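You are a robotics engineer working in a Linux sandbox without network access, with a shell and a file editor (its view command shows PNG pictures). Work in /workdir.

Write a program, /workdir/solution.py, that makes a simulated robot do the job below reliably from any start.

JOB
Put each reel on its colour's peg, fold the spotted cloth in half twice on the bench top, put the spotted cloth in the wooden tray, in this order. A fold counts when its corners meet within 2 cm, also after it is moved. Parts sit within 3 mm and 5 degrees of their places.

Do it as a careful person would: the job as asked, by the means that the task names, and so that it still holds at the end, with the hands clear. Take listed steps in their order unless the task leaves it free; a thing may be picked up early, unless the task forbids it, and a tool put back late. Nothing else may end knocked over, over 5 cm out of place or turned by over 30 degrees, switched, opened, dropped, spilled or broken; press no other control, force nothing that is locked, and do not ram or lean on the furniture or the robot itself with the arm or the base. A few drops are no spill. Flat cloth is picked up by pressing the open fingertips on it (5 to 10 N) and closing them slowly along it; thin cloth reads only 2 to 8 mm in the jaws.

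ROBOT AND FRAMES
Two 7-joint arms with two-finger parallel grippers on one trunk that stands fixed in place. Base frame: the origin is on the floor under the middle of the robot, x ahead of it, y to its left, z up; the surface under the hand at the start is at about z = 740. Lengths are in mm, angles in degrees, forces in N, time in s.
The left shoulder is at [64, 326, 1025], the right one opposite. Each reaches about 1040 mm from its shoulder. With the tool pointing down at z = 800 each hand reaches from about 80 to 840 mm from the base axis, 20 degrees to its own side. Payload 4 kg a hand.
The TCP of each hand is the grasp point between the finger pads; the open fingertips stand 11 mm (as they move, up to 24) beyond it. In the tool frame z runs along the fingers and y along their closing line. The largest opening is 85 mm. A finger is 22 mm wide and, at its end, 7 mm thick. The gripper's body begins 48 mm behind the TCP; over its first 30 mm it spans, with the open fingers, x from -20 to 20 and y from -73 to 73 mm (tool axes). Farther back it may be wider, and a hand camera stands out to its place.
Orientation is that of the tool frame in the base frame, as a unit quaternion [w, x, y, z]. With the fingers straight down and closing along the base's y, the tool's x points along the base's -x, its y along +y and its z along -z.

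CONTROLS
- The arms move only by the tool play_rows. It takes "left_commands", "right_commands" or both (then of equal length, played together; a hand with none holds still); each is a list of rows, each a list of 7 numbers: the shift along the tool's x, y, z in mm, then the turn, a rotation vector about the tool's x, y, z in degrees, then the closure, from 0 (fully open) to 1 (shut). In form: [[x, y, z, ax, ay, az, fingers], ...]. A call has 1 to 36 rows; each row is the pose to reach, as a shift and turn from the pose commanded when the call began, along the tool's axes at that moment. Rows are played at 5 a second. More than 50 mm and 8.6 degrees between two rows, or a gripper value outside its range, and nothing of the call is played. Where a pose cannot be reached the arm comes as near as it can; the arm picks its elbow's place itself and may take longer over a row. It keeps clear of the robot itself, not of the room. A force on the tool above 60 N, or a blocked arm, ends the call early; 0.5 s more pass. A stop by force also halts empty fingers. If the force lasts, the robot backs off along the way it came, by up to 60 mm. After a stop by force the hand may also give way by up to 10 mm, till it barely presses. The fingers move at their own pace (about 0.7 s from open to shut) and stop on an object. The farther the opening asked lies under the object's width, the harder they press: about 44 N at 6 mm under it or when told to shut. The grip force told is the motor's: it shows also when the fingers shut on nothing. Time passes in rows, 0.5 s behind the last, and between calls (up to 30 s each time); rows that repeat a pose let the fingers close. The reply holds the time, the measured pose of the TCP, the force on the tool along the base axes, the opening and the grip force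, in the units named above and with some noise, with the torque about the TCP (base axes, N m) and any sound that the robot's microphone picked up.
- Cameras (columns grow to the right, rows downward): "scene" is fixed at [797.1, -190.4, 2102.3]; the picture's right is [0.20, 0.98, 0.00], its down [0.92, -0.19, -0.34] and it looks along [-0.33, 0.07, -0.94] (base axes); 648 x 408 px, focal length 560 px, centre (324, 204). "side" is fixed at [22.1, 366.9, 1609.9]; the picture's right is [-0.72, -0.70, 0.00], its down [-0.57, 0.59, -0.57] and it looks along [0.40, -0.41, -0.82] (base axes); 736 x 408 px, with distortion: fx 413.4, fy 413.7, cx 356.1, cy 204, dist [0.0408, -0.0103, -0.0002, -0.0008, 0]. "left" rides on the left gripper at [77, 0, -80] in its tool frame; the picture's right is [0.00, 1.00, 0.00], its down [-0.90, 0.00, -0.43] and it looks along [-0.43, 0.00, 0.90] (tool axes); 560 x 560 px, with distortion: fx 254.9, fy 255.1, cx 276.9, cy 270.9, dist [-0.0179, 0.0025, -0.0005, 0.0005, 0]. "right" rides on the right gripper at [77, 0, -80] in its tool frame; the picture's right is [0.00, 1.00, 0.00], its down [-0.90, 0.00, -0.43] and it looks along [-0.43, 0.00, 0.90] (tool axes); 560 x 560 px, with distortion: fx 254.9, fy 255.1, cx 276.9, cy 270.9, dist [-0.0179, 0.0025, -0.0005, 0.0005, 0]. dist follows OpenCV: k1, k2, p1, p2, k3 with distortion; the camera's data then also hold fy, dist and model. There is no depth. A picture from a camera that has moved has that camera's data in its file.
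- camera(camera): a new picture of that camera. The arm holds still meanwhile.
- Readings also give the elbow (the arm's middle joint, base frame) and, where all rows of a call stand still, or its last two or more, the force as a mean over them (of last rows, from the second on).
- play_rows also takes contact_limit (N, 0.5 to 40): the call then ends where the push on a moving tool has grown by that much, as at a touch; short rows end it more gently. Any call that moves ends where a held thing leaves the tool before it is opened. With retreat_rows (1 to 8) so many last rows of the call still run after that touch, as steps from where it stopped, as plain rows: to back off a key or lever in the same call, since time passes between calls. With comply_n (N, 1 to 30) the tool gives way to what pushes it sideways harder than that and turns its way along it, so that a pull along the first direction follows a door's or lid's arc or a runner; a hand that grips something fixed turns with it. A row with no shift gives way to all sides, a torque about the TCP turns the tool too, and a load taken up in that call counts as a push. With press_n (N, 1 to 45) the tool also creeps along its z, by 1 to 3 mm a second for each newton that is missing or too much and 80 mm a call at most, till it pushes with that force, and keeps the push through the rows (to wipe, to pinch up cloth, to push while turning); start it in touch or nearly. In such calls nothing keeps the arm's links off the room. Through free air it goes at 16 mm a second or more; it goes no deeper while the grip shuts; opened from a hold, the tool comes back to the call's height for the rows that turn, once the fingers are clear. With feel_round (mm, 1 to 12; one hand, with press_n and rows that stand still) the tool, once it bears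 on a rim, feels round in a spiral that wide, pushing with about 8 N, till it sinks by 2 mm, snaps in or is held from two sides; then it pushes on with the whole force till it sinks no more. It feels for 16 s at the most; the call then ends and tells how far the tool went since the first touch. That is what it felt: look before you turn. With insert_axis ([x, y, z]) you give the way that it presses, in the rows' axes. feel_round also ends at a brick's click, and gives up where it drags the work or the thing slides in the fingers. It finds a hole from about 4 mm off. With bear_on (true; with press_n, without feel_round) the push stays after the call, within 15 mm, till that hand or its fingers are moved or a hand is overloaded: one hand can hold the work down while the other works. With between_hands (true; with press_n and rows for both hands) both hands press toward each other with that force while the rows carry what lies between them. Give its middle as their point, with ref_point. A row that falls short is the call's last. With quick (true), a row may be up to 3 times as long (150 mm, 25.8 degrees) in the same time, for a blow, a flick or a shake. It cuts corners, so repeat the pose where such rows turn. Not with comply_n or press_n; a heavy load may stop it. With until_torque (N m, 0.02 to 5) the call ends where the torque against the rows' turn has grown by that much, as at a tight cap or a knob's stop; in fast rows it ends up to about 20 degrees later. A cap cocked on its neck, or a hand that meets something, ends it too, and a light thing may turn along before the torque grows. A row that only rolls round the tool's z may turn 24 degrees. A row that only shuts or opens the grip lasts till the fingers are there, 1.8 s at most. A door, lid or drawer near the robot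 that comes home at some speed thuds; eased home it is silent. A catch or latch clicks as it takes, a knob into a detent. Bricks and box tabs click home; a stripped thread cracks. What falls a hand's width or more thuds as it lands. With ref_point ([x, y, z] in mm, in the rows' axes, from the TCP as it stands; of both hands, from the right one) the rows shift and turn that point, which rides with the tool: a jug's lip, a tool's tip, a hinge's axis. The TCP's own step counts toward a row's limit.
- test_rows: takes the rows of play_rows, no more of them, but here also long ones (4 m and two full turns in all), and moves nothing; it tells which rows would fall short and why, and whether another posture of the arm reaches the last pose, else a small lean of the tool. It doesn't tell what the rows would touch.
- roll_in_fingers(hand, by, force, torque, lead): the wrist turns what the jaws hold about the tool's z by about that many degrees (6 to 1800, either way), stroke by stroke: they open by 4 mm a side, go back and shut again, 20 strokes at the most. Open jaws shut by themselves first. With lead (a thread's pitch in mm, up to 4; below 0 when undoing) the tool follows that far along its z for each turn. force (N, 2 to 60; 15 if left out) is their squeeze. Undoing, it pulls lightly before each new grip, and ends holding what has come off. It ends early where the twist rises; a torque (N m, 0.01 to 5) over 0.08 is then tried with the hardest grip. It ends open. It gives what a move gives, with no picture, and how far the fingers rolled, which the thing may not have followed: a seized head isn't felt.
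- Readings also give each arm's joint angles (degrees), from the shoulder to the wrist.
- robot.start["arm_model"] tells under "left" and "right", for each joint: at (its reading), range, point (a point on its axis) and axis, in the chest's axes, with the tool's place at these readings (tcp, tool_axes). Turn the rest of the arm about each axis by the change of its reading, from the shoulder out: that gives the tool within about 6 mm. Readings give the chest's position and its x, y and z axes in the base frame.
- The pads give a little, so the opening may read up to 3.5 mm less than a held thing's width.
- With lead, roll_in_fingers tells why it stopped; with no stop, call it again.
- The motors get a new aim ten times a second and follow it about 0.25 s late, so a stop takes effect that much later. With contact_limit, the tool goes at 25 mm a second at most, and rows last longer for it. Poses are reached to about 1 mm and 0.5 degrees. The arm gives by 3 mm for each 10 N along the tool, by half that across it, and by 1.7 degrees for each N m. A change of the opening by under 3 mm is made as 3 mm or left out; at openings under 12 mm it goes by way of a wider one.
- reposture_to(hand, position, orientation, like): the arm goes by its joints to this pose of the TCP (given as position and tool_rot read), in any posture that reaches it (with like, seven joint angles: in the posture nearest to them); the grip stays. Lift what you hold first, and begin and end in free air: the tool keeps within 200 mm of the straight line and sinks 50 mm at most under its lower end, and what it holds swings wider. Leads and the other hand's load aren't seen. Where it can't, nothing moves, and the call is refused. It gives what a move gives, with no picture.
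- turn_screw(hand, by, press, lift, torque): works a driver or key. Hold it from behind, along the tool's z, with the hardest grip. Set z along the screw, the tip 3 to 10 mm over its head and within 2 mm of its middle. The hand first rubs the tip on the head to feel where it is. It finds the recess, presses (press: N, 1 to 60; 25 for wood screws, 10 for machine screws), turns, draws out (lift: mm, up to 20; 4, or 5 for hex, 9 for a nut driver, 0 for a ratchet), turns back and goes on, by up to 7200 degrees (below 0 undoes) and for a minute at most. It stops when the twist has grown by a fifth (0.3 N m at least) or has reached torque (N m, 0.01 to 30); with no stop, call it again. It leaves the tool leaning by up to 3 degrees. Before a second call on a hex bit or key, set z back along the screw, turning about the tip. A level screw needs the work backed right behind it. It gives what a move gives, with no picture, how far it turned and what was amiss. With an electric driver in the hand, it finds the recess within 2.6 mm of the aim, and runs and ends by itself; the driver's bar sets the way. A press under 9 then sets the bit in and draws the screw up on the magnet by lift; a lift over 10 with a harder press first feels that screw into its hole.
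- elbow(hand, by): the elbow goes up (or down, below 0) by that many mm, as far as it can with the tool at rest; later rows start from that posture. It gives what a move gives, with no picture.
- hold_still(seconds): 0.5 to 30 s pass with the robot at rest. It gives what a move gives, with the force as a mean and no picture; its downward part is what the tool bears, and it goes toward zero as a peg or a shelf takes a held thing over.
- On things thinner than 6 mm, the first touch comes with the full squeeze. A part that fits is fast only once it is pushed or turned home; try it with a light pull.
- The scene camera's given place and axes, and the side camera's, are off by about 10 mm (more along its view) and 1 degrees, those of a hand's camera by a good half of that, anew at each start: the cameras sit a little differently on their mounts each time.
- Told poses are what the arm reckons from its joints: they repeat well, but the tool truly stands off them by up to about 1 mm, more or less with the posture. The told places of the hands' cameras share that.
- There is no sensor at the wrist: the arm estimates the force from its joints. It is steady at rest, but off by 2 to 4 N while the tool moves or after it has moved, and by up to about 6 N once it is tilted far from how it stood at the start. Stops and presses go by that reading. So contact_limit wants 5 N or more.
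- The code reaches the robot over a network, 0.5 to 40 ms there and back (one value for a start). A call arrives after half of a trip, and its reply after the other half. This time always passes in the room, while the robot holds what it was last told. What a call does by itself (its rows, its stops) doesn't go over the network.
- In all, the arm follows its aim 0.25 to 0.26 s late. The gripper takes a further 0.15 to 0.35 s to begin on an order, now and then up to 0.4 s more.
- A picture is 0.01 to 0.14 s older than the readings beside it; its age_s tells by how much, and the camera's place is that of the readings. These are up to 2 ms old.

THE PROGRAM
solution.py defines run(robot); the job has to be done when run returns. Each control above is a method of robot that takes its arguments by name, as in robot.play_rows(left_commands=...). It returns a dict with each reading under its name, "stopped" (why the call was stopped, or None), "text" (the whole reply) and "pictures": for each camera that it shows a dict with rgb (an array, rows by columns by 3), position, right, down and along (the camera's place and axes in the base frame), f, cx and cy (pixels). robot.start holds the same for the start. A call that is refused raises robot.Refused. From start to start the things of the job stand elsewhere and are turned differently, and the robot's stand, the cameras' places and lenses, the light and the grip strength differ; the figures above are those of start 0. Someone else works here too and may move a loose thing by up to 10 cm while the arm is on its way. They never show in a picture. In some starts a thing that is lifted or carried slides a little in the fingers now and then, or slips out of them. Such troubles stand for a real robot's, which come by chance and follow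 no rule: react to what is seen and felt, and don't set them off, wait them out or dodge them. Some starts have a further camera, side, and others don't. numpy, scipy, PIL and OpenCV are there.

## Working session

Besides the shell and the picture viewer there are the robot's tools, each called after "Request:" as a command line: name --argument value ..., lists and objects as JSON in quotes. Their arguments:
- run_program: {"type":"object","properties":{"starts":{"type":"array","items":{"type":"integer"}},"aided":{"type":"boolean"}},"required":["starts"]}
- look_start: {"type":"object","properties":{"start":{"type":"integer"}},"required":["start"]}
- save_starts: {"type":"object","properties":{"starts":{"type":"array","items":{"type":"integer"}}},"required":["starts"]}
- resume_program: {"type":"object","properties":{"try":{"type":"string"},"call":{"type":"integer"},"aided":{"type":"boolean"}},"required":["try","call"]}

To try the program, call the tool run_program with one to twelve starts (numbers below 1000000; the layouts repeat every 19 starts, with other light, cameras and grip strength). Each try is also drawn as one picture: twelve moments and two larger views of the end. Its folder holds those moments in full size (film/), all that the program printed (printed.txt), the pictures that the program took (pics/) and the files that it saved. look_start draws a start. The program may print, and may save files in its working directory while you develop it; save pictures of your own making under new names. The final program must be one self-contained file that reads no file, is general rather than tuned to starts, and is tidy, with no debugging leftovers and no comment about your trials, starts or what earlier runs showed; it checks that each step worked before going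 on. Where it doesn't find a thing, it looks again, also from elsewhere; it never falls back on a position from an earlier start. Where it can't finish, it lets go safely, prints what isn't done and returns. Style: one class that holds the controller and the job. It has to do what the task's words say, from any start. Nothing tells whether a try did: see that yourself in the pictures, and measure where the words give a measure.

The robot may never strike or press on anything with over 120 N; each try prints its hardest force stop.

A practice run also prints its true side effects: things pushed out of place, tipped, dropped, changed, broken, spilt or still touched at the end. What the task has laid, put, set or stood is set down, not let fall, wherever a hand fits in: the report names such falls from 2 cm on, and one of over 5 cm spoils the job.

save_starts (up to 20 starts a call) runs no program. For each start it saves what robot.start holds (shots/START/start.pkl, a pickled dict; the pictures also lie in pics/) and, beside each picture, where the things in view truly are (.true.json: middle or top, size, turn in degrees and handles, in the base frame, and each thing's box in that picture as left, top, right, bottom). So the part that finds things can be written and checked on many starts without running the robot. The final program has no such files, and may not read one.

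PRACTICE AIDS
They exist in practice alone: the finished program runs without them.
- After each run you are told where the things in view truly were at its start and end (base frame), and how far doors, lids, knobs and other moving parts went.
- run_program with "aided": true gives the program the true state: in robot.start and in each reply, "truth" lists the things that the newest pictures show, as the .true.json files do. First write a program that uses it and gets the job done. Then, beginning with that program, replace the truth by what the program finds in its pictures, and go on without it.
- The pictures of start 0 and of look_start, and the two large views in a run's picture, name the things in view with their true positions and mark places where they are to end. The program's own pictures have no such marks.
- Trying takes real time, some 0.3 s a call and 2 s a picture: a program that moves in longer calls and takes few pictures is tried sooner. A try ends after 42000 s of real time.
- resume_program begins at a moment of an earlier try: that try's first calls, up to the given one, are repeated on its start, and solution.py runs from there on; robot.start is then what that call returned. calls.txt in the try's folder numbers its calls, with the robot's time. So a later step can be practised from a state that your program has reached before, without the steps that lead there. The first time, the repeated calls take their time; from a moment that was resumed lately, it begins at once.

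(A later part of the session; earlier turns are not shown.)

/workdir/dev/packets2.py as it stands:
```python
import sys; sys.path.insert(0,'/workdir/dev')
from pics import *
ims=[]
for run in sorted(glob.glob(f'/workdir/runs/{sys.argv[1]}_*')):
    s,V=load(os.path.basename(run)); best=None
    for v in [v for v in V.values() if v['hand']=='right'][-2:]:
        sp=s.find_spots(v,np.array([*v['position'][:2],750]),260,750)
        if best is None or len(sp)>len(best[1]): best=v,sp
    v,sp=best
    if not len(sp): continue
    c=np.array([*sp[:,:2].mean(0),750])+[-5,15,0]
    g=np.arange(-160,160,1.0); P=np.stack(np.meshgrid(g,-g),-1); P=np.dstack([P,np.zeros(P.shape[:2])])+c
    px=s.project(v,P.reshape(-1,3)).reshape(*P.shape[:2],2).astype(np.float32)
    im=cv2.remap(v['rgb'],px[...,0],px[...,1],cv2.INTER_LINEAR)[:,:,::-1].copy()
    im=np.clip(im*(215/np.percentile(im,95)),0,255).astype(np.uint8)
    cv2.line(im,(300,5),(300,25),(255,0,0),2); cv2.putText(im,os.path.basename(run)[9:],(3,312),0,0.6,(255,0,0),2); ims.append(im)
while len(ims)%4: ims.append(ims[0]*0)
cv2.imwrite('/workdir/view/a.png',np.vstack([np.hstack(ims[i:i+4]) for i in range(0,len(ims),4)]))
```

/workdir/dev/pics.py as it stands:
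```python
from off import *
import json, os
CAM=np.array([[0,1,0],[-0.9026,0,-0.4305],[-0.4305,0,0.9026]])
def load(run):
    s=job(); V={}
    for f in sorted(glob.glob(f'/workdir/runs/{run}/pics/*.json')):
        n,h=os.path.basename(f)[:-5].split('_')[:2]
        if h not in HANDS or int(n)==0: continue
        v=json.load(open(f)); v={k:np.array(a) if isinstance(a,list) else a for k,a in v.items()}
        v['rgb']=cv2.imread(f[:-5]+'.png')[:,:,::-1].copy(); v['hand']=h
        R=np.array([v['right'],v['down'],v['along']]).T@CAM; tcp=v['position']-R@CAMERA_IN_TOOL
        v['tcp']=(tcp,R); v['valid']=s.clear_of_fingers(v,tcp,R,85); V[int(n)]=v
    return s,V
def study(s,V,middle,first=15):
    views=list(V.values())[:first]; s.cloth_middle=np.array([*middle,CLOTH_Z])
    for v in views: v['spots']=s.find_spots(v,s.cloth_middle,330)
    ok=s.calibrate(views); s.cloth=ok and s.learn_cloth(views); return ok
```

```bash
cd /workdir && sed -n 1,420p solution.py
```

```text
"""Put the reels on their pegs, fold the spotted cloth twice and lay it in the tray."""
from collections import namedtuple
from itertools import combinations, product

import cv2
import numpy as np
from scipy import ndimage
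from scipy.optimize import least_squares
from scipy.sparse.csgraph import connected_components
from scipy.spatial import cKDTree
from scipy.spatial.transform import Rotation

X, Y, Z = np.eye(3)
HANDS = ("left", "right")
SIDE = {"left": 1, "right": -1}
FULL_OPENING = 85.0
FINGER_REACH = ([0, 20, 30, 40, 50, 60, 70, 85], [24, 23.6, 23, 22.1, 20.7, 18.9, 16.4, 11])
FINGER_WIDTH = 22.0
WRIST_BEHIND_TCP = 310.0
CAMERA_IN_TOOL = np.array([77.0, 0.0, -80.0])
EASY_POSTURE = [0, 10, 0, 105, 0, 65, 90]
BENCH_Z = 740.0
CLOTH_Z = BENCH_Z + 1.5
LAYER_Z = (CLOTH_Z, CLOTH_Z + 2.5, CLOTH_Z + 7.0)
COLOURS = ("red", "yellow", "blue", "green", "black")
DARK = len(COLOURS)
REEL_RADIUS, REEL_LENGTH = 14.5, 40.0
# Openings that hold a reel lightly, by its sides and by its ends; a hard squeeze would shoot a slipping one away.
SIDE_GRIP, END_GRIP = 27.3, 38.0
# How much wider the fingers stand as they go down to a reel.
GRIP_PLAY = 16.0
PEG_PITCH, PEG_LENGTH = 49.2, 30.0
# A spiral of level shifts, as complex numbers, by which a reel feels for its peg.
PEG_SEARCH = [0.68 * np.sqrt(k) * np.exp(2.4j * k) for k in range(32)]
DISC_Z = BENCH_Z + 23.3
BOARD_Z = BENCH_Z + 9.0
# The reel board's middle, from the stand's frame, and half its size; the thickness of the stand's base.
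BOARD_MIDDLE, BOARD_HALF, STAND_BASE = np.array([0.0, 40.0]), np.array([140.0, 85.0]), 14.0
TRAY_SIZE, TRAY_Z, TRAY_FLOOR_Z = (255.0, 225.0), BENCH_Z + 25.0, BENCH_Z + 5.0
CARRY_Z = BENCH_Z + 112.0
# Yaw, pitch, height and offset from the cloth's middle of the views that calibrate a hand's camera.
CLOTH_VIEWS = ((10, 10, 270, 150, 110), (30, -7, 400, 0, 0), (80, -28, 300, 20, -80), (100, -7, 200, -100, 120),
               (140, 10, 290, 0, 0), (190, -7, 200, 100, 120), (240, -7, 320, -90, -90))

# The fingertips' way, level and in height, that lays the hanging cloth down folded once.
FIRST_LAY = ((0, 15, 138, 178, 295), (181, 174, 154, 134, 10))
# How the middle line is pinched: the grips' distance from the hems and toward the top layer, and the opening.
RIDGE_INSET, RIDGE_ASIDE, RIDGE_OPENING = 17.0, 1.0, 38.0
# Where the once folded cloth, the strip, is pressed to slide it, from the held end of its crease.
STRIP_PRESS = np.array([215.0, -85.0, 3.0])
# The raised hem's height, the attitude of the hand that clamps it, and the way of its lower finger under the hem.
TENT_HEIGHT = 95.0
CLAMP_ATTITUDE, CLAMP_OPENING = (-104, -22, 50), 54.0
CLAMP_WAY = ((-51, -80, 42), (-54, -52, 12), (-9, -52, 12), (-12, -104, 12))
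# Where the corners of the raised hem usually lie, from the held end of the crease.
TENT_CORNER = np.array([-57.0, -127.0, 0.0])
# From the clamp's fingertips: the other hand along the hem, and the cloth's corner along the strip and the hem.
HEM_SPAN, HEM_BACK, CLAMPED_CORNER = 122.0, 15.0, np.array([-40.0, -41.0])
# The left hand's pitch and roll and the clamp's pitch with the hem low, half way up and high.
HEM_ANGLES = ((-10, -25, -66), (-48, -58, -80), (5, 8, 10))
# Where the clamped corner is laid, from the upper one of the lower hem's corners, so that all four lie closest.
CORNER_GOAL = np.array([3.5, -11.0])
# The angle by which the hem's end at the crease leads the clamped one as the hem is laid down.
HEM_LEAD = 3.5
# Letting the hem go: its slope in the jaws, their opening, and the clamp's way back and up.
RELEASE = (72, 22, 30, 20)
# Ways of the clamp's fingertips, ahead and in height, with the cloth's slope in the jaws:
# they lift the strip, lay its lower half down, and bring the hem back onto that.
HEM_LIFT = ((0, 110, 45), (30, 210, 60), (30, 290, 70))
SECOND_DRAG = ((15, 275, 70), (110, 245, 70), (175, 195, 70), (240, 130, 70))
SECOND_LAY = ((85, 108, 62), (35, 68, 55), (10, 35, 52), (0, 14, 52))
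# Estimated gaps between the corners of a fold above this are beyond what the cameras could get wrong.
WORST_GAP = 35.0
# The least opening of jaws that hold two layers, and the range for four.
TWO_LAYERS, FOUR_LAYERS = 1.5, (2.0, 5.6)
# Half the length and width of the twice folded cloth, the packet.
PACKET_HALF = (75.0, 90.0)
# How far the rounded creases stay behind the cloth's centre, and the last one's angle to the cloth's edge.
TIP_ROUNDING, CREASE_SKEW = (5.0, 1.5), 2.0
# The pinch at the packet's folded tip: the inner finger's distance from it, the opening, and how high it is raised.
TIP_DEPTH, TIP_OPENING, TIP_HEIGHT = 36.0, 42.0, 66.0
# The clamp on the packet's last crease: attitude with that crease ahead, opening, roll in the tray,
# and the way of its lower finger, outward and up from the crease.
NOSE_ATTITUDE, NOSE_OPENING, NOSE_ROLL = np.array([-76, -22, -50]), 66.0, -35.0
NOSE_WAY = ((90, 90), (35, 0), (-32, 0))
# The clamp's place from the tray's middle, inward and to the left of that.
NOSE_IN_TRAY = (20.0, -12.0)
# The clamp's height over the bench at so many millimetres before its place in the tray.
OVER_RIM = ((0, 50, 110, 200, 260), (17, 36, 48, 48, 22))

Part = namedtuple("Part", "place turn score fit")
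Cloth = namedtuple("Cloth", "spots outline corners")
# The top layer's spots, where the creases meet, the last crease's outward normal, the top layer's corner.
Packet = namedtuple("Packet", "spots tip ahead corner")


def attitude(yaw=0.0, pitch=0.0, roll=0.0):
    """Tool axes. All zero: fingers down, closing along y; pitch leans the fingers away from the camera."""
    turn = Rotation.from_euler("ZYX", [yaw, -pitch, roll], degrees=True)
    return turn.as_matrix() @ np.diag([-1.0, 1.0, -1.0])


def heading(degrees):
    return np.array([np.cos(np.radians(degrees)), np.sin(np.radians(degrees)), 0.0])


def bearing(vector):
    return np.degrees(np.arctan2(vector[1], vector[0]))


def unit(vector):
    return vector / np.linalg.norm(vector, axis=-1, keepdims=True)


def wrap(angle, period=360.0):
    return (angle + period / 2) % period - period / 2


def pose(point, yaw=0.0, pitch=0.0, roll=0.0, opening=FULL_OPENING):
    """A hand's pose: TCP, attitude and opening in one vector, so that poses can be interpolated."""
    return np.array([*point, yaw, pitch, roll, opening], float)


def tip_pose(point, yaw=0.0, pitch=0.0, roll=0.0, opening=FULL_OPENING):
    """The pose that puts the middle between the fingertips at a point."""
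    along = attitude(yaw, pitch, roll)[:, 2]
    return pose(point - along * np.interp(opening, *FINGER_REACH), yaw, pitch, roll, opening)


def corner_pose(point, yaw, pitch, opening=0.0):
    """The pose that puts the lowest edge of the leaning fingertips at a point."""
    edge = attitude(yaw, pitch)[:, 0] * FINGER_WIDTH / 2 * np.clip(pitch / 12, -1, 1)
    return tip_pose(point - edge, yaw, pitch, opening=opening)


def clamp_pose(point, angles=CLAMP_ATTITUDE, opening=CLAMP_OPENING):
    """The pose of a rolled hand that puts the tip of its lower finger at a point."""
    closing = attitude(*angles)[:, 1]
    return tip_pose(point + closing * np.sign(closing[2]) * opening / 2, *angles, opening)


def moved(start, shift=(0, 0, 0), opening=None):
    return np.array([*(start[:3] + shift), *start[3:6], start[6] if opening is None else opening])


def flat(vector):
    return np.array([vector[0], vector[1], 0.0])


def at_height(point, z):
    return np.array([point[0], point[1], z])


def across(vector):
    """The level direction a quarter turn to the left of a vector."""
    return heading(bearing(vector) + 90)


def meeting_point(origins, directions):
    """The point nearest to some lines, and its distance from each."""
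    normals = np.eye(3) - directions[:, :, None] * directions[:, None, :]
    point = np.linalg.lstsq(normals.sum(0), np.einsum("nij,nj->i", normals, origins), rcond=None)[0]
    return point, np.linalg.norm(np.einsum("nij,nj->ni", normals, point - origins), axis=1)


def fitted_line(points):
    middle = points.mean(0)
    return middle, np.linalg.svd(points - middle, full_matrices=False)[2][0]


def blurred(image, sigma):
    return cv2.GaussianBlur(image.astype(np.float32), (0, 0), sigma)


def blueness(rgb):
    """Blue over red: the light's strength drops out, and pale cloth stands out from pale wood."""
    light = np.log(blurred(rgb, 1.2).clip(0) + 3)
    return light[..., 2] - light[..., 0]


def local_level(values, mask, sigma):
    """The mean of the masked values around each pixel."""
    small = [cv2.resize(a.astype(np.float32), None, fx=0.125, fy=0.125, interpolation=cv2.INTER_AREA)
             for a in (values * mask, mask)]
    total, weight = (blurred(a, sigma / 8) + 1e-3 * a.mean() for a in small)
    return cv2.resize(total / np.maximum(weight, 1e-9), values.shape[::-1])


def match_spots(known, seen, least=8):
    """Lay known spots (x, y, signed radius) on seen ones.

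    Gives the turn and the shift as complex numbers and the paired indices, or None.
    """
    if min(len(known), len(seen)) < least:
        return None
    a, b = (s[:, 0] + 1j * s[:, 1] for s in (known, seen))
    alike = np.abs(known[:, 2, None] - seen[:, 2]) < 0.8 + 0.15 * np.abs(seen[:, 2])
    guesses = []
    for m, n in combinations(np.argsort(-np.abs(seen[:, 2]))[:9], 2):
        first, second = np.meshgrid(a[alike[:, m]], a[alike[:, n]])
        fits = np.abs(np.abs(second - first) / abs(b[n] - b[m]) - 1) < 0.15
        turns = (b[n] - b[m]) / (second - first)[fits]
        guesses.extend(zip(turns, b[m] - turns * first[fits]))
    if not guesses:
        return None
    turns, shifts = np.array(guesses).T
    places = (b - shifts[:, None]) / turns[:, None]
    gaps, nearest = cKDTree(known[:, :2]).query(np.stack([places.real, places.imag], axis=-1))
    turn, shift = guesses[np.argmax(np.sum(alike[nearest, np.arange(len(b))] * np.exp(-(gaps / 4) ** 2), axis=1))]
    for limit in (6, 5, 4, 4):
        gaps = np.where(alike, np.abs((turn * a + shift)[:, None] - b), np.inf)
        i = np.flatnonzero(gaps.min(1) < limit)
        j = gaps.argmin(1)[i]
        if len(i) < least:
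            return None
        turn = np.vdot(a[i] - a[i].mean(), b[j] - b[j].mean()) / np.sum(np.abs(a[i] - a[i].mean()) ** 2)
        shift = b[j].mean() - turn * a[i].mean()
    turn /= abs(turn)
    return turn, b[j].mean() - turn * a[i].mean(), i, j


def carried(points, turn, shift):
    """Points of the bench's plane, turned and shifted."""
    places = turn * (points[..., 0] + 1j * points[..., 1]) + shift
    return np.stack([places.real, places.imag, points[..., 2]], axis=-1)


def whole_corners(corners):
    """The flat cloth's corners, a parallelogram. One that is hidden or draped is put where the others say it is."""
    heights, corners = corners[:, 2], corners * (X + Y) + CLOTH_Z * Z
    signs = np.array([[1], [-1], [1], [-1]])
    if np.linalg.norm(np.sum(signs * corners, axis=0)) < 5:
        return corners - signs * np.mean(signs * corners, axis=0)
    choices = []
    for k in range(4):
        others = (k + np.arange(1, 4)) % 4
        a, b, c = corners[others]
        skew = abs(unit(a - b) @ unit(c - b))
        if skew < 0.08:
            flatness = np.linalg.norm(a - b) + np.linalg.norm(c - b) - heights[others].sum() - 100 * skew
            choices.append((flatness, np.roll([a + c - b, a, b, c], k, axis=0)))
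    return max(choices, key=lambda choice: choice[0])[1] if choices else None


def above(values, limit, width=0.16):
    return np.clip(0.5 + (values - limit) / width, 0, 1)


def colour_maps(rgb, valid):
    """How much each pixel looks like each of the COLOURS, and how dark it is, measured against the wood."""
    light = rgb.sum(2)
    wood = np.median(rgb[valid & (light > np.percentile(light[valid], 60))], axis=0)
    level = np.log((blurred(rgb, 0.7) + 4) / (wood + 4))
    warm, cool, bright = level[..., 0] - level[..., 1], level[..., 2] - level[..., 1], level.max(2)
    coloured = [above(warm, 0.52, 0.25) * above(cool, -0.55),
                above(0.65 * bright - cool, 0.38, 0.25) * above(warm, -0.06) * above(-warm, -0.5),
                above(cool, 0.44, 0.2) * above(warm, -0.55),
                above(-warm, 0.13) * above(-cool, 0.26)]
    black = np.maximum(above(-bright, 1.1, 0.4), above(-bright, 0.5) * above(cool - warm, 0.2, 0.12))
    black *= above(cool, -0.3) * (1 - np.max(coloured, axis=0))
    return np.dstack([*coloured, black, above(-bright, 0.7, 0.8)]).astype(np.float32)


def ring(radius, z, count, normal, area, channel, gain, cost):
    """Samples of a surface: point, normal (None: outward), area, map, and the score gain * map - cost."""
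    around = np.array([heading(a) for a in (np.arange(count) + 0.37 * (z + radius)) * 360 / count])
    normals = around if normal is None else np.tile(normal, (count, 1))
    return np.c_[around * radius + z * Z, normals, np.tile([area / count, channel, gain, cost], (count, 1))]


def reel_shape(colour):
    channel = COLOURS.index(colour)
    band = 2 * np.pi * REEL_RADIUS * 3.4
    parts = [ring(REEL_RADIUS - 0.8, z, 22, None, band, channel, 2, 1) for z in np.linspace(-15.3, 15.3, 10)]
    for end in (-1, 1):
        z = end * REEL_LENGTH / 2
        parts += [ring(1.5, z, 4, end * Z, 150, DARK, 1, 0), ring(2.6, z, 10, end * Z, 350, DARK, 1, 0),
                  ring(5.5, z, 14, end * Z, 500, DARK, -1, 0),
                  ring(13, z, 16, end * Z, 300, channel, -1, 0)]
    return np.concatenate(parts)


def peg_shape(colour):
    """A peg on its coloured disc, from the disc's middle."""
    channel = COLOURS.index(colour)
    parts = [ring(r, 0, 20, Z, area, channel, gain, 0)
             for r, area, gain in ((11, 150, 1), (16.5, 400, 1), (20, 400, -1), (24, 150, -1))]
    for radius, top, gain in ((2.0, PEG_LENGTH - 1, 1), (6.5, PEG_LENGTH + 3, -1)):
        parts += [ring(radius, z, 8, None, 150, channel, gain, 0) for z in np.linspace(top - 18, top, 6)]
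    return np.concatenate(parts)


def reel_top(colour):
    """The part of a seated reel that its neighbours don't hide."""
    shape = reel_shape(colour)
    return shape[shape[:, 2] > 5]


def stand_shape(seated):
    """The row of pegs, some of them with their reels, from the middle of the middle disc."""
    along, up = np.eye(10)[[0, 2]]
    parts = [reel_top(colour) + up * REEL_LENGTH / 2 if colour in seated else peg_shape(colour) for colour in COLOURS]
    return np.concatenate([part + (k - 2) * PEG_PITCH * along for k, part in enumerate(parts)])


def standing_on(axis):
    """The least turn that brings z onto an axis."""
    return Rotation.align_vectors([axis], [Z])[0]


def hand_surface(opening):
    """Points on the outside of the gripper, in the tool's frame."""
    inner, tip = opening / 2, np.interp(opening, *FINGER_REACH)
    boxes = [((-11, 11), (inner + 1, inner + 8), (tip - 20, tip)),
             ((-11, 11), (inner + 2, inner + 15), (tip - 40, tip - 22)),
             ((-20, 20), (inner + 4, inner + 30), (-48, tip - 42)),
             ((-20, 20), (0, 73), (-78, -48)),
             ((-60, -35), (0, 38), (-125, -80)),
             ((65, 100), (0, 38), (-110, -75)),
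             ((-45, 45), (0, 45), (-260, -125))]
    points = np.array([p for box in boxes for p in product(*(np.linspace(*span, 4) for span in box))])
    return np.r_[points, points * [1, -1, 1]]


def edge_point(outline, origin, direction):
    """Where a line from a point inside the cloth leaves its outline; NaN if that part was not seen."""
    along = (outline - origin) @ direction
    close = (np.abs((outline - origin) @ across(direction)) < 14) & (along > 0)
    return origin + direction * (np.median(along[close]) if close.sum() > 5 else np.nan)


def tray_shape():
    """The tray's rim, dark inside and pale outside, from the middle of its top."""
    parts = []
    for inset, gain in ((30, 1), (12, 1), (3, 2), (-4, -2), (-14, -2)):
        x, y = np.array(TRAY_SIZE) / 2 - inset
        points = [(a * x, b * y, 0) for t in np.linspace(-0.9, 0.9, 8) for a, b in ((t, 1), (t, -1), (1, t), (-1, t))]
        parts.append(np.c_[points, np.tile([*Z, 100, DARK, gain, 0], (len(points), 1))])
    return np.concatenate(parts)


class Job:
    """Controller and job."""

    class Trouble(Exception):
        """A step could not be done."""

    def __init__(self, robot):
        self.robot = robot
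        self.state = robot.start
        chest = np.array(robot.start["chest position"])
        axes = np.array(robot.start["chest axes"])
        self.shoulder = {h: chest + np.array(robot.start["arm_model"][h]["point"][1]) @ axes for h in HANDS}
        self.aim = {h: pose(self.state[h + "_position"]) for h in HANDS}
        self.mount = {h: np.zeros(6) for h in HANDS}
        self.cloth = self.cloth_middle = self.stand = self.frame = self.tray = self.held = None
        self.reels, self.seated = {}, []

    # ------------------------------------------------------------------ moving

    def measured(self, hand):
        w, x, y, z = self.state[hand + "_tool_rot"]
        return np.array(self.state[hand + "_position"]), Rotation.from_quat([x, y, z, w]).as_matrix()

    def here(self, hand):
        """The measured pose, with the yaw on the same turn as the last aim and the opening last asked."""
        point, axes = self.measured(hand)
        yaw, pitch, roll = Rotation.from_matrix(axes @ attitude()).as_euler("ZYX", degrees=True)
        last = self.aim[hand]
        return pose(point, last[3] + wrap(yaw - last[3]), -pitch, roll, last[6])

    def width(self, hand):
        return self.state[hand + "_width"]

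    def grips(self, hand):
        return self.state[hand + "_grip_force"] > 6 and self.width(hand) > 0.35

    def shortfall(self, hand):
        """How far, in mm or degrees, the hand is from its last aim."""
        return np.abs(self.here(hand) - self.aim[hand]).max()

    def rows(self, hand, poses):
        point, axes = self.measured(hand)
        return [[*map(float, (p[:3] - point) @ axes),
                 *map(float, Rotation.from_matrix(axes.T @ attitude(*p[3:6])).as_rotvec(degrees=True)),
                 float(np.clip(1 - p[6] / FULL_OPENING, 0, 1))] for p in poses]

    def sample(self, paths, step, turn, least):
        """Cut the hands' waypoints into rows that keep in step with each other."""
        knots = np.stack([[self.here(h), *np.atleast_2d(path)] for h, path in paths.items()], axis=1)
        rows = []
        for a, b in zip(knots, knots[1:]):
            count = max(np.linalg.norm((b - a)[:, :3], axis=1).max() / step,
                        np.linalg.norm((b - a)[:, 3:6], axis=1).max() / turn, least)
            rows.extend(np.linspace(a, b, int(np.ceil(count)) + 1)[1:])
        return np.array(rows)

    def play(self, paths, step=40.0, turn=7.0, least=1, settle=0, **options):
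        """Follow waypoints. Gives the reason of an early end, or None."""
        rows = self.sample(paths, step, turn, least)
        rows = np.concatenate([rows, rows[-1:].repeat(settle, axis=0)])
        while len(rows):
            turned = np.abs(rows[:, :, 3] - [self.here(h)[3] for h in paths]).max(axis=1)
            count = min(36, np.argmax(turned > 160) or len(rows))
            batch, rows = rows[:count], rows[count:]
            commands = {h + "_commands": self.rows(h, batch[:, i]) for i, h in enumerate(paths)}
            self.state = self.robot.play_rows(**commands, **options)
            for i, hand in enumerate(paths):
                self.aim[hand] = batch[-1, i]
            if self.state["stopped"]:
                return self.state["stopped"]
            if "out of reach" in self.state["text"] and max(map(self.shortfall, paths)) > 4:
                return "out of reach"
        return None

    def go(self, paths, tolerated=None, **options):
        """Follow waypoints through free space; raise if the hands don't get there."""
        stop = self.play(paths, **options)
        for _ in range(2):
            if stop and "left the tool" in stop:
```

Request:
run_program --starts '[257,251,263,258,261,248,247,249,250,252,253,254]'

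```text
start 257: the program ran to its end; ended at 633 s after 413 calls; force stops 0; side effects: none; picture: runs/136_start257/film.png
truly, at the start (base frame, mm): red waxed thread reel middle [391.0, 276.0, 754.0], turned -5.0 degrees; yellow waxed thread reel middle [325.0, 230.0, 769.0], turned -177.0 degrees; blue waxed thread reel middle [235.0, 246.0, 760.0], turned 47.0 degrees; green waxed thread reel middle [544.0, 140.0, 760.0], turned -27.0 degrees; black waxed thread reel middle [471.0, 189.0, 769.0], turned -109.0 degrees; spotted cloth middle [441.0, -107.0, 741.0], its own corners [[332.0, 105.0, 754.0], [253.0, -240.0, 741.0], [543.0, -316.0, 741.0], [621.0, 38.0, 742.0]], 100% lying open; bench top top [585.0, -205.0, 740.0], turned -90.0 degrees; sewing tray top [332.0, -463.0, 745.0], turned -89.0 degrees; reel stand middle [384.0, 134.0, 769.0], turned 91.0 degrees; reel board middle [385.0, 150.0, 747.0], turned -90.0 degrees
truly, at the end (base frame, mm): red waxed thread reel middle [279.0, 108.0, 783.0], turned 6.0 degrees; yellow waxed thread reel middle [328.0, 108.0, 783.0], turned -176.0 degrees; blue waxed thread reel middle [378.0, 109.0, 783.0], turned 57.0 degrees; green waxed thread reel middle [426.0, 108.0, 783.0], turned -25.0 degrees; black waxed thread reel middle [475.0, 109.0, 783.0], turned -107.0 degrees; spotted cloth middle [339.0, -466.0, 749.0], its own corners [[257.0, -381.0, 749.0], [258.0, -393.0, 752.0], [260.0, -390.0, 746.0], [265.0, -389.0, 748.0]], 27% lying open; bench top top [585.0, -205.0, 740.0], turned -90.0 degrees; sewing tray top [332.0, -463.0, 745.0], turned -89.0 degrees; wooden tray middle [332.0, -463.0, 752.0], turned -89.0 degrees; reel stand middle [378.0, 109.0, 771.0],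 turned -90.0 degrees; reel board middle [377.0, 148.0, 747.0], turned -90.0 degrees; teal t-shirt middle [579.0, -696.0, 772.0], its own corners (two of the hem, then the upper outer ends) [[491.0, -704.0, 742.0], [564.0, -691.0, 741.0], [624.0, -794.0, 741.0], [520.0, -620.0, 741.0]], the middle of its top edge [666.0, -719.0, 742.0], 21% lying open
Done.

start 251: the program ran to its end; ended at 590 s after 393 calls; force stops 0; side effects: none; picture: runs/136_start251/film.png
truly, at the start (base frame, mm): red waxed thread reel middle [382.0, 173.0, 769.0], turned 170.0 degrees; yellow waxed thread reel middle [562.0, 138.0, 754.0], turned 92.0 degrees; blue waxed thread reel middle [313.0, 222.0, 754.0], turned 1.0 degrees; green waxed thread reel middle [332.0, 139.0, 769.0], turned 77.0 degrees; black waxed thread reel middle [225.0, 161.0, 760.0], turned 166.0 degrees; spotted cloth middle [420.0, -163.0, 741.0], its own corners [[348.0, 64.0, 750.0], [211.0, -265.0, 741.0], [486.0, -387.0, 741.0], [620.0, -51.0, 742.0]], 100% lying open; bench top top [585.0, -255.0, 740.0], turned -90.0 degrees; sewing tray top [352.0, -515.0, 745.0], turned -89.0 degrees; reel stand middle [385.0, 57.0, 775.0], turned -89.0 degrees; reel board middle [385.0, 100.0, 747.0], turned -90.0 degrees; wooden tray middle [352.0, -515.0, 752.0], turned -89.0 degrees
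truly, at the end (base frame, mm): red waxed thread reel middle [287.0, 63.0, 783.0], turned 169.0 degrees; yellow waxed thread reel middle [336.0, 63.0, 783.0], turned 85.0 degrees; blue waxed thread reel middle [385.0, 64.0, 783.0], turned 115.0 degrees; green waxed thread reel middle [434.0, 64.0, 783.0], turned 77.0 degrees; black waxed thread reel middle [484.0, 65.0, 783.0], turned 166.0 degrees; spotted cloth middle [352.0, -518.0, 749.0], its own corners [[268.0, -433.0, 749.0], [270.0, -450.0, 753.0], [271.0, -442.0, 746.0], [275.0, -443.0, 748.0]], 27% lying open; bench top top [585.0, -255.0, 740.0], turned -90.0 degrees; sewing tray top [352.0, -515.0, 745.0], turned -89.0 degrees; wooden tray middle [352.0, -515.0, 752.0], turned -89.0 degrees; reel stand middle [385.0, 64.0, 771.0], turned -89.0 degrees; reel board middle [385.0, 103.0, 747.0], turned -89.0 degrees; teal t-shirt middle [579.0, -746.0, 772.0], its own corners (two of the hem, then the upper outer ends) [[492.0, -753.0, 742.0], [564.0, -741.0, 741.0], [624.0, -844.0, 741.0], [520.0, -670.0, 741.0]], the middle of its top edge [666.0, -769.0, 742.0], 21% lying open
Done.

start 263: the program ran to its end; ended at 592 s after 408 calls; force stops 0; side effects: none; picture: runs/136_start263/film.png
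truly, at the start (base frame, mm): red waxed thread reel middle [348.0, 177.0, 769.0], turned -172.0 degrees; yellow waxed thread reel middle [553.0, 194.0, 769.0], turned -90.0 degrees; blue waxed thread reel middle [261.0, 112.0, 754.0], turned -81.0 degrees; green waxed thread reel middle [359.0, 271.0, 754.0], turned -21.0 degrees; black waxed thread reel middle [427.0, 198.0, 769.0], turned 152.0 degrees; spotted cloth middle [478.0, -113.0, 741.0], its own corners [[398.0, 112.0, 750.0], [274.0, -221.0, 741.0], [552.0, -334.0, 741.0], [675.0, 7.0, 742.0]], 100% lying open; bench top top [635.0, -205.0, 740.0], turned -90.0 degrees; sewing tray top [408.0, -497.0, 745.0], turned -89.0 degrees; reel board middle [435.0, 150.0, 747.0], turned -90.0 degrees; reel stand middle [435.0, 105.0, 775.0], turned -90.0 degrees; wooden tray middle [408.0, -497.0, 752.0], turned -89.0 degrees
truly, at the end (base frame, mm): red waxed thread reel middle [337.0, 112.0, 783.0], turned -162.0 degrees; yellow waxed thread reel middle [386.0, 112.0, 783.0], turned -90.0 degrees; blue waxed thread reel middle [435.0, 112.0, 783.0], turned 165.0 degrees; green waxed thread reel middle [484.0, 112.0, 783.0], turned 45.0 degrees; black waxed thread reel middle [533.0, 111.0, 783.0], turned 150.0 degrees; spotted cloth middle [402.0, -499.0, 750.0], its own corners [[320.0, -413.0, 749.0], [324.0, -426.0, 752.0], [318.0, -423.0, 746.0], [326.0, -423.0, 747.0]], 27% lying open; bench top top [635.0, -205.0, 740.0], turned -90.0 degrees; sewing tray top [408.0, -497.0, 745.0], turned -89.0 degrees; wooden tray middle [408.0, -497.0, 752.0], turned -89.0 degrees; reel stand middle [435.0, 111.0, 771.0], turned -90.0 degrees; reel board middle [435.0, 151.0, 747.0], turned -90.0 degrees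; teal t-shirt middle [629.0, -696.0, 772.0], its own corners (two of the hem, then the upper outer ends) [[541.0, -704.0, 742.0], [614.0, -691.0, 741.0], [674.0, -794.0, 741.0], [570.0, -620.0, 741.0]], the middle of its top edge [716.0, -719.0, 742.0], 21% lying open
Done.

start 258: the program ran to its end; ended at 497 s after 340 calls; force stops 0; side effects: none; picture: runs/136_start258/film.png
truly, at the start (base frame, mm): red waxed thread reel middle [594.0, 208.0, 760.0], turned -68.0 degrees; yellow waxed thread reel middle [595.0, 116.0, 760.0], turned -104.0 degrees; blue waxed thread reel middle [256.0, 176.0, 754.0], turned -81.0 degrees; green waxed thread reel middle [276.0, 131.0, 760.0], turned -98.0 degrees; black waxed thread reel middle [451.0, 188.0, 769.0], turned -44.0 degrees; spotted cloth middle [455.0, -145.0, 741.0], its own corners [[301.0, 44.0, 741.0], [300.0, -319.0, 741.0], [600.0, -327.0, 741.0], [601.0, 35.0, 742.0]], 100% lying open; bench top top [635.0, -205.0, 740.0], turned -90.0 degrees; sewing tray top [405.0, -511.0, 745.0], turned -89.0 degrees; reel board middle [435.0, 150.0, 747.0], turned -90.0 degrees; reel stand middle [435.0, 110.0, 771.0], turned -90.0 degrees; wooden tray middle [405.0, -511.0, 752.0], turned -89.0 degrees
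truly, at the end (base frame, mm): red waxed thread reel middle [337.0, 110.0, 783.0], turned -69.0 degrees; yellow waxed thread reel middle [386.0, 110.0, 783.0], turned -104.0 degrees; blue waxed thread reel middle [435.0, 111.0, 783.0], turned -95.0 degrees; green waxed thread reel middle [484.0, 111.0, 783.0], turned -47.0 degrees; black waxed thread reel middle [534.0, 111.0, 783.0], turned -45.0 degrees; spotted cloth middle [405.0, -516.0, 749.0], its own corners [[322.0, -429.0, 749.0], [326.0, -442.0, 753.0], [326.0, -440.0, 746.0], [331.0, -439.0, 748.0]], 27% lying open; bench top top [635.0, -205.0, 740.0], turned -90.0 degrees; sewing tray top [405.0, -511.0, 745.0], turned -89.0 degrees; wooden tray middle [405.0, -511.0, 752.0], turned -89.0 degrees; reel stand middle [435.0, 110.0, 771.0], turned -90.0 degrees; reel board middle [435.0, 150.0, 747.0], turned -90.0 degrees; teal t-shirt middle [629.0, -696.0, 772.0], its own corners (two of the hem, then the upper outer ends) [[542.0, -703.0, 742.0], [614.0, -691.0, 741.0], [674.0, -794.0, 741.0], [570.0, -620.0, 741.0]], the middle of its top edge [716.0, -719.0, 742.0], 21% lying open
Done.

start 261: the program ran to its end; ended at 484 s after 339 calls; force stops 0; side effects: none; picture: runs/136_start261/film.png
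truly, at the start (base frame, mm): red waxed thread reel middle [488.0, 164.0, 769.0], turned 33.0 degrees; yellow waxed thread reel middle [603.0, 145.0, 769.0], turned -90.0 degrees; blue waxed thread reel middle [302.0, 131.0, 755.0], turned -88.0 degrees; green waxed thread reel middle [426.0, 145.0, 769.0], turned -90.0 degrees; black waxed thread reel middle [544.0, 145.0, 769.0], turned -90.0 degrees; spotted cloth middle [497.0, -232.0, 742.0], its own corners [[409.0, -6.0, 741.0], [297.0, -350.0, 741.0], [575.0, -438.0, 752.0], [691.0, -107.0, 742.0]], 100% lying open; bench top top [685.0, -255.0, 740.0], turned -90.0 degrees; sewing tray top [494.0, -515.0, 745.0], turned -84.0 degrees; reel board middle [485.0, 100.0, 747.0], turned -90.0 degrees; reel stand middle [485.0, 60.0, 771.0], turned -90.0 degrees; wooden tray middle [494.0, -515.0, 752.0], turned -84.0 degrees
truly, at the end (base frame, mm): red waxed thread reel middle [387.0, 60.0, 783.0], turned 33.0 degrees; yellow waxed thread reel middle [436.0, 60.0, 783.0], turned -90.0 degrees; blue waxed thread reel middle [485.0, 59.0, 783.0], turned 154.0 degrees; green waxed thread reel middle [534.0, 59.0, 783.0], turned -90.0 degrees; black waxed thread reel middle [583.0, 60.0, 783.0], turned -90.0 degrees; spotted cloth middle [498.0, -520.0, 750.0], its own corners [[401.0, -449.0, 749.0], [406.0, -462.0, 752.0], [408.0, -459.0, 746.0], [413.0, -456.0, 747.0]], 27% lying open; bench top top [685.0, -255.0, 740.0], turned -90.0 degrees; sewing tray top [494.0, -515.0, 745.0], turned -84.0 degrees; wooden tray middle [494.0, -515.0, 752.0], turned -84.0 degrees; reel stand middle [485.0, 60.0, 771.0], turned -90.0 degrees; reel board middle [485.0, 100.0, 747.0], turned -90.0 degrees; teal t-shirt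 middle [679.0, -746.0, 772.0], its own corners (two of the hem, then the upper outer ends) [[592.0, -753.0, 742.0], [664.0, -741.0, 741.0], [724.0, -844.0, 741.0], [620.0, -670.0, 741.0]], the middle of its top edge [766.0, -769.0, 742.0], 21% lying open
Done.

start 248: the program ran to its end; ended at 647 s after 469 calls; force stops 0; side effects: none; picture: runs/136_start248/film.png
truly, at the start (base frame, mm): red waxed thread reel middle [313.0, 4.0, 754.0], turned -89.0 degrees; yellow waxed thread reel middle [478.0, 118.0, 769.0], turned -160.0 degrees; blue waxed thread reel middle [329.0, 127.0, 760.0], turned -171.0 degrees; green waxed thread reel middle [423.0, 154.0, 764.0], turned 129.0 degrees; black waxed thread reel middle [534.0, 74.0, 769.0], turned -113.0 degrees; spotted cloth middle [568.0, -244.0, 741.0], its own corners [[479.0, -20.0, 757.0], [368.0, -361.0, 741.0], [650.0, -462.0, 741.0], [761.0, -118.0, 742.0]], 100% lying open; bench top top [685.0, -305.0, 740.0], turned -90.0 degrees; sewing tray top [491.0, -572.0, 745.0], turned -90.0 degrees; reel board middle [485.0, 50.0, 747.0], turned -90.0 degrees; reel stand middle [485.0, 10.0, 771.0], turned -90.0 degrees; wooden tray middle [491.0, -572.0, 752.0], turned -90.0 degrees
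truly, at the end (base frame, mm): red waxed thread reel middle [388.0, 9.0, 783.0], turned 67.0 degrees; yellow waxed thread reel middle [437.0, 9.0, 783.0], turned -166.0 degrees; blue waxed thread reel middle [486.0, 9.0, 783.0], turned -170.0 degrees; green waxed thread reel middle [535.0, 9.0, 783.0], turned -164.0 degrees; black waxed thread reel middle [584.0, 9.0, 783.0], turned -74.0 degrees; spotted cloth middle [496.0, -578.0, 750.0], its own corners [[412.0, -492.0, 750.0], [415.0, -505.0, 752.0], [416.0, -503.0, 746.0], [420.0, -503.0, 748.0]], 27% lying open; bench top top [685.0, -305.0, 740.0], turned -90.0 degrees; sewing tray top [491.0, -572.0, 745.0], turned -90.0 degrees; wooden tray middle [491.0, -572.0, 752.0], turned -90.0 degrees; reel stand middle [486.0, 9.0, 771.0], turned -90.0 degrees; reel board middle [485.0, 50.0, 747.0], turned -90.0 degrees; teal t-shirt middle [679.0, -796.0, 772.0], its own corners (two of the hem, then the upper outer ends) [[592.0, -803.0, 742.0], [664.0, -791.0, 741.0], [725.0, -894.0, 741.0], [620.0, -720.0, 741.0]], the middle of its top edge [766.0, -819.0, 742.0], 21% lying open
Trying again: the green reel does not go onto its peg.
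Done.

start 247: the program ran to its end; ended at 526 s after 359 calls; force stops 0; side effects: none; picture: runs/136_start247/film.png
truly, at the start (base frame, mm): red waxed thread reel middle [431.0, 271.0, 769.0], turned -25.0 degrees; yellow waxed thread reel middle [553.0, 245.0, 769.0], turned -90.0 degrees; blue waxed thread reel middle [354.0, 322.0, 754.0], turned 174.0 degrees; green waxed thread reel middle [299.0, 238.0, 769.0], turned -101.0 degrees; black waxed thread reel middle [426.0, 216.0, 769.0], turned -104.0 degrees; spotted cloth middle [501.0, -94.0, 741.0], its own corners [[370.0, 112.0, 741.0], [327.0, -248.0, 741.0], [624.0, -292.0, 741.0], [667.0, 68.0, 742.0]], 100% lying open; bench top top [635.0, -155.0, 740.0], turned -90.0 degrees; sewing tray top [391.0, -422.0, 745.0], turned -95.0 degrees; reel board middle [435.0, 200.0, 747.0], turned -90.0 degrees; reel stand middle [435.0, 160.0, 771.0], turned -90.0 degrees
truly, at the end (base frame, mm): red waxed thread reel middle [336.0, 160.0, 783.0], turned 13.0 degrees; yellow waxed thread reel middle [386.0, 160.0, 783.0], turned -90.0 degrees; blue waxed thread reel middle [435.0, 160.0, 783.0], turned 126.0 degrees; green waxed thread reel middle [484.0, 159.0, 783.0], turned -101.0 degrees; black waxed thread reel middle [532.0, 159.0, 783.0], turned -35.0 degrees; spotted cloth middle [393.0, -425.0, 749.0], its own corners [[320.0, -330.0, 749.0], [321.0, -343.0, 752.0], [323.0, -341.0, 746.0], [328.0, -341.0, 748.0]], 27% lying open; bench top top [635.0, -155.0, 740.0], turned -90.0 degrees; sewing tray top [391.0, -422.0, 745.0], turned -95.0 degrees; wooden tray middle [391.0, -422.0, 752.0], turned -95.0 degrees; reel stand middle [435.0, 160.0, 771.0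], turned -90.0 degrees; reel board middle [434.0, 200.0, 747.0], turned -90.0 degrees; teal t-shirt middle [629.0, -646.0, 772.0], its own corners (two of the hem, then the upper outer ends) [[542.0, -653.0, 742.0], [614.0, -641.0, 741.0], [674.0, -744.0, 741.0], [570.0, -570.0, 741.0]], the middle of its top edge [716.0, -669.0, 742.0], 21% lying open
Done.

start 249: the program ran to its end; ended at 439 s after 311 calls; force stops 0; side effects: none; picture: runs/136_start249/film.png
truly, at the start (base frame, mm): red waxed thread reel middle [485.0, 145.0, 769.0], turned -90.0 degrees; yellow waxed thread reel middle [603.0, 145.0, 769.0], turned -90.0 degrees; blue waxed thread reel middle [363.0, 168.0, 769.0], turned 84.0 degrees; green waxed thread reel middle [375.0, 111.0, 769.0], turned -101.0 degrees; black waxed thread reel middle [437.0, 156.0, 769.0], turned -53.0 degrees; spotted cloth middle [536.0, -180.0, 741.0], its own corners [[422.0, 33.0, 756.0], [350.0, -319.0, 741.0], [641.0, -385.0, 741.0], [714.0, -32.0, 742.0]], 100% lying open; bench top top [685.0, -255.0, 740.0], turned -90.0 degrees; sewing tray top [494.0, -509.0, 745.0], turned -94.0 degrees; reel board middle [485.0, 100.0, 747.0], turned -90.0 degrees; reel stand middle [485.0, 60.0, 771.0], turned -90.0 degrees; wooden tray middle [494.0, -509.0, 752.0], turned -94.0 degrees
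truly, at the end (base frame, mm): red waxed thread reel middle [387.0, 61.0, 783.0], turned -90.0 degrees; yellow waxed thread reel middle [436.0, 61.0, 783.0], turned -90.0 degrees; blue waxed thread reel middle [485.0, 61.0, 783.0], turned 83.0 degrees; green waxed thread reel middle [534.0, 62.0, 783.0], turned -30.0 degrees; black waxed thread reel middle [583.0, 62.0, 783.0], turned -52.0 degrees; spotted cloth middle [490.0, -509.0, 749.0], its own corners [[412.0, -418.0, 749.0], [415.0, -430.0, 752.0], [414.0, -430.0, 746.0], [420.0, -427.0, 748.0]], 27% lying open; bench top top [685.0, -255.0, 740.0], turned -90.0 degrees; sewing tray top [494.0, -509.0, 745.0], turned -94.0 degrees; wooden tray middle [494.0, -509.0, 752.0], turned -94.0 degrees; reel stand middle [485.0, 61.0, 771.0], turned -90.0 degrees; reel board middle [485.0, 101.0, 747.0], turned -90.0 degrees; teal t-shirt middle [679.0, -746.0, 772.0], its own corners (two of the hem, then the upper outer ends) [[592.0, -753.0, 742.0], [664.0, -741.0, 741.0], [724.0, -844.0, 741.0], [620.0, -670.0, 741.0]], the middle of its top edge [766.0, -769.0, 742.0], 21% lying open
Done.

start 250: the program ran to its end; ended at 519 s after 351 calls; force stops 0; side effects: none; picture: runs/136_start250/film.png
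truly, at the start (base frame, mm): red waxed thread reel middle [385.0, 145.0, 769.0], turned -90.0 degrees; yellow waxed thread reel middle [543.0, 57.0, 760.0], turned -76.0 degrees; blue waxed thread reel middle [217.0, 138.0, 754.0], turned -93.0 degrees; green waxed thread reel middle [313.0, 200.0, 760.0], turned -44.0 degrees; black waxed thread reel middle [444.0, 145.0, 769.0], turned -90.0 degrees; spotted cloth middle [462.0, -204.0, 741.0], its own corners [[321.0, -5.0, 741.0], [295.0, -366.0, 741.0], [594.0, -396.0, 741.0], [620.0, -35.0, 742.0]], 100% lying open; bench top top [585.0, -255.0, 740.0], turned -90.0 degrees; sewing tray top [384.0, -513.0, 745.0], turned -85.0 degrees; reel board middle [385.0, 100.0, 747.0], turned -90.0 degrees; reel stand middle [385.0, 60.0, 771.0], turned -90.0 degrees; wooden tray middle [384.0, -513.0, 752.0], turned -85.0 degrees
truly, at the end (base frame, mm): red waxed thread reel middle [287.0, 61.0, 783.0], turned -17.0 degrees; yellow waxed thread reel middle [337.0, 61.0, 783.0], turned -75.0 degrees; blue waxed thread reel middle [386.0, 61.0, 783.0], turned 25.0 degrees; green waxed thread reel middle [434.0, 61.0, 783.0], turned -45.0 degrees; black waxed thread reel middle [484.0, 62.0, 783.0], turned -90.0 degrees; spotted cloth middle [385.0, -522.0, 749.0], its own corners [[299.0, -442.0, 749.0], [301.0, -454.0, 753.0], [299.0, -450.0, 746.0], [304.0, -450.0, 748.0]], 27% lying open; bench top top [585.0, -255.0, 740.0], turned -90.0 degrees; sewing tray top [384.0, -513.0, 745.0], turned -85.0 degrees; wooden tray middle [384.0, -513.0, 752.0], turned -85.0 degrees; reel stand middle [386.0, 61.0, 771.0], turned -90.0 degrees; reel board middle [385.0, 101.0, 747.0], turned -90.0 degrees; teal t-shirt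 middle [579.0, -746.0, 772.0], its own corners (two of the hem, then the upper outer ends) [[492.0, -753.0, 742.0], [564.0, -741.0, 741.0], [624.0, -844.0, 741.0], [520.0, -670.0, 741.0]], the middle of its top edge [666.0, -769.0, 742.0], 21% lying open
Done.

start 252: the program ran to its end; ended at 519 s after 365 calls; force stops 0; side effects: none; picture: runs/136_start252/film.png
truly, at the start (base frame, mm): red waxed thread reel middle [266.0, 134.0, 769.0], turned -95.0 degrees; yellow waxed thread reel middle [543.0, 94.0, 760.0], turned 155.0 degrees; blue waxed thread reel middle [252.0, 218.0, 755.0], turned -180.0 degrees; green waxed thread reel middle [361.0, 220.0, 754.0], turned -11.0 degrees; black waxed thread reel middle [444.0, 145.0, 769.0], turned -90.0 degrees; spotted cloth middle [450.0, -199.0, 741.0], its own corners [[318.0, 7.0, 741.0], [276.0, -354.0, 741.0], [573.0, -397.0, 741.0], [615.0, -37.0, 742.0]], 100% lying open; bench top top [585.0, -255.0, 740.0], turned -90.0 degrees; sewing tray top [329.0, -539.0, 745.0], turned -91.0 degrees; reel stand middle [385.0, 60.0, 771.0], turned -90.0 degrees; reel board middle [385.0, 100.0, 747.0], turned -90.0 degrees; wooden tray middle [329.0, -539.0, 752.0], turned -91.0 degrees
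truly, at the end (base frame, mm): red waxed thread reel middle [285.0, 60.0, 783.0], turned -96.0 degrees; yellow waxed thread reel middle [334.0, 61.0, 783.0], turned 155.0 degrees; blue waxed thread reel middle [383.0, 61.0, 783.0], turned 173.0 degrees; green waxed thread reel middle [432.0, 60.0, 783.0], turned 34.0 degrees; black waxed thread reel middle [481.0, 60.0, 783.0], turned -91.0 degrees; spotted cloth middle [334.0, -545.0, 750.0], its own corners [[251.0, -458.0, 749.0], [254.0, -470.0, 752.0], [256.0, -468.0, 746.0], [261.0, -468.0, 748.0]], 27% lying open; bench top top [585.0, -255.0, 740.0], turned -90.0 degrees; sewing tray top [329.0, -539.0, 745.0], turned -91.0 degrees; wooden tray middle [329.0, -539.0, 752.0], turned -91.0 degrees; reel stand middle [383.0, 60.0, 771.0], turned -90.0 degrees; reel board middle [384.0, 100.0, 747.0], turned -90.0 degrees; teal t-shirt middle [579.0, -746.0, 772.0], its own corners (two of the hem, then the upper outer ends) [[492.0, -753.0, 742.0], [564.0, -741.0, 741.0], [624.0, -844.0, 741.0], [520.0, -670.0, 741.0]], the middle of its top edge [666.0, -769.0, 742.0], 21% lying open
Done.

start 253: the program ran to its end; ended at 491 s after 350 calls; force stops 0; side effects: none; picture: runs/136_start253/film.png
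truly, at the start (base frame, mm): red waxed thread reel middle [439.0, 184.0, 769.0], turned -25.0 degrees; yellow waxed thread reel middle [553.0, 145.0, 769.0], turned -90.0 degrees; blue waxed thread reel middle [304.0, 109.0, 769.0], turned 94.0 degrees; green waxed thread reel middle [272.0, 217.0, 754.0], turned 14.0 degrees; black waxed thread reel middle [412.0, 125.0, 769.0], turned 111.0 degrees; spotted cloth middle [511.0, -200.0, 741.0], its own corners [[408.0, 19.0, 752.0], [318.0, -330.0, 741.0], [607.0, -412.0, 741.0], [696.0, -61.0, 742.0]], 100% lying open; bench top top [635.0, -255.0, 740.0], turned -90.0 degrees; sewing tray top [445.0, -515.0, 745.0], turned -90.0 degrees; reel board middle [435.0, 100.0, 747.0], turned -90.0 degrees; reel stand middle [435.0, 60.0, 771.0], turned -90.0 degrees; wooden tray middle [445.0, -515.0, 752.0], turned -90.0 degrees
truly, at the end (base frame, mm): red waxed thread reel middle [336.0, 59.0, 783.0], turned -24.0 degrees; yellow waxed thread reel middle [385.0, 60.0, 783.0], turned -84.0 degrees; blue waxed thread reel middle [434.0, 60.0, 783.0], turned 125.0 degrees; green waxed thread reel middle [483.0, 59.0, 783.0], turned 45.0 degrees; black waxed thread reel middle [532.0, 60.0, 783.0], turned 138.0 degrees; spotted cloth middle [444.0, -515.0, 749.0], its own corners [[363.0, -426.0, 749.0], [367.0, -440.0, 752.0], [365.0, -437.0, 746.0], [371.0, -436.0, 748.0]], 27% lying open; bench top top [635.0, -255.0, 740.0], turned -90.0 degrees; sewing tray top [445.0, -515.0, 745.0], turned -90.0 degrees; wooden tray middle [445.0, -515.0, 752.0], turned -90.0 degrees; reel stand middle [435.0, 60.0, 771.0], turned -90.0 degrees; reel board middle [434.0, 100.0, 747.0], turned -90.0 degrees; teal t-shirt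 middle [629.0, -746.0, 772.0], its own corners (two of the hem, then the upper outer ends) [[542.0, -753.0, 742.0], [614.0, -741.0, 741.0], [674.0, -844.0, 741.0], [570.0, -670.0, 741.0]], the middle of its top edge [716.0, -769.0, 742.0], 21% lying open
Trying again: the yellow reel slipped out of the fingers.
Done.

start 254: the program ran to its end; ended at 497 s after 347 calls; force stops 0; side effects: none; picture: runs/136_start254/film.png
truly, at the start (base frame, mm): red waxed thread reel middle [440.0, 265.0, 754.0], turned -6.0 degrees; yellow waxed thread reel middle [528.0, 189.0, 769.0], turned -165.0 degrees; blue waxed thread reel middle [279.0, 239.0, 760.0], turned 156.0 degrees; green waxed thread reel middle [380.0, 263.0, 754.0], turned 176.0 degrees; black waxed thread reel middle [426.0, 162.0, 769.0], turned 82.0 degrees; spotted cloth middle [489.0, -204.0, 744.0], its own corners [[398.0, 21.0, 741.0], [292.0, -326.0, 742.0], [571.0, -411.0, 746.0], [681.0, -77.0, 742.0]], 100% lying open; bench top top [635.0, -205.0, 740.0], turned -90.0 degrees; sewing tray top [470.0, -455.0, 745.0], turned -87.0 degrees; reel board middle [435.0, 150.0, 747.0], turned -90.0 degrees; reel stand middle [435.0, 110.0, 771.0], turned -90.0 degrees
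truly, at the end (base frame, mm): red waxed thread reel middle [336.0, 110.0, 783.0], turned -54.0 degrees; yellow waxed thread reel middle [385.0, 111.0, 783.0], turned -165.0 degrees; blue waxed thread reel middle [434.0, 111.0, 783.0], turned 157.0 degrees; green waxed thread reel middle [483.0, 111.0, 783.0], turned 106.0 degrees; black waxed thread reel middle [532.0, 112.0, 783.0], turned 164.0 degrees; spotted cloth middle [470.0, -459.0, 749.0], its own corners [[385.0, -375.0, 750.0], [389.0, -386.0, 752.0], [387.0, -385.0, 746.0], [392.0, -385.0, 748.0]], 27% lying open; bench top top [635.0, -205.0, 740.0], turned -90.0 degrees; sewing tray top [470.0, -455.0, 745.0], turned -87.0 degrees; wooden tray middle [470.0, -455.0, 752.0], turned -87.0 degrees; reel stand middle [434.0, 111.0, 771.0], turned -90.0 degrees; reel board middle [434.0, 151.0, 747.0], turned -90.0 degrees; teal t-shirt middle [629.0, -696.0, 772.0], its own corners (two of the hem, then the upper outer ends) [[542.0, -703.0, 742.0], [614.0, -691.0, 741.0], [674.0, -794.0, 741.0], [570.0, -620.0, 741.0]], the middle of its top edge [716.0, -719.0, 742.0], 21% lying open
Done.
```

```bash
cd /workdir && python3 - <<'E'
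import numpy as np, itertools
C={257:[[257,-381,749],[258,-393,752],[260,-390,746],[265,-389,748]],
251:[[268,-433,749],[270,-450,753],[271,-442,746],[275,-443,748]],
263:[[320,-413,749],[324,-426,752],[318,-423,746],[326,-423,747]],
258:[[322,-429,749],[326,-442,753],[326,-440,746],[331,-439,748]],
261:[[401,-449,749],[406,-462,752],[408,-459,746],[413,-456,747]],
248:[[412,-492,750],[415,-505,752],[416,-503,746],[420,-503,748]],
247:[[320,-330,749],[321,-343,752],[323,-341,746],[328,-341,748]],
249:[[412,-418,749],[415,-430,752],[414,-430,746],[420,-427,748]],
250:[[299,-442,749],[301,-454,753],[299,-450,746],[304,-450,748]],
252:[[251,-458,749],[254,-470,752],[256,-468,746],[261,-468,748]],
253:[[363,-426,749],[367,-440,752],[365,-437,746],[371,-436,748]],
254:[[385,-375,750],[389,-386,752],[387,-385,746],[392,-385,748]]}
for k,c in C.items():
    c=np.array(c,float); print(k, round(max(np.linalg.norm(a-b) for a,b in itertools.combinations(c,2)),1))
E
python3 dev/packets2.py 136; cmp solution.py /tmp/final136.py; for s in 257 251 263 258 261 248 247 249 250 252 253 254; do echo $s; cat runs/136_start$s/printed.txt; done
```

```text
257 12.4
251 17.6
263 13.9
258 14.2
261 14.2
248 13.7
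247 13.6
249 12.7
250 12.8
252 14.2
253 14.9
254 12.4
257
Done.
251
Done.
263
Done.
258
Done.
261
Done.
248
Trying again: the green reel does not go onto its peg.
Done.
247
Done.
249
Done.
250
Done.
252
Done.
253
Trying again: the yellow reel slipped out of the fingers.
Done.
254
Done.
```

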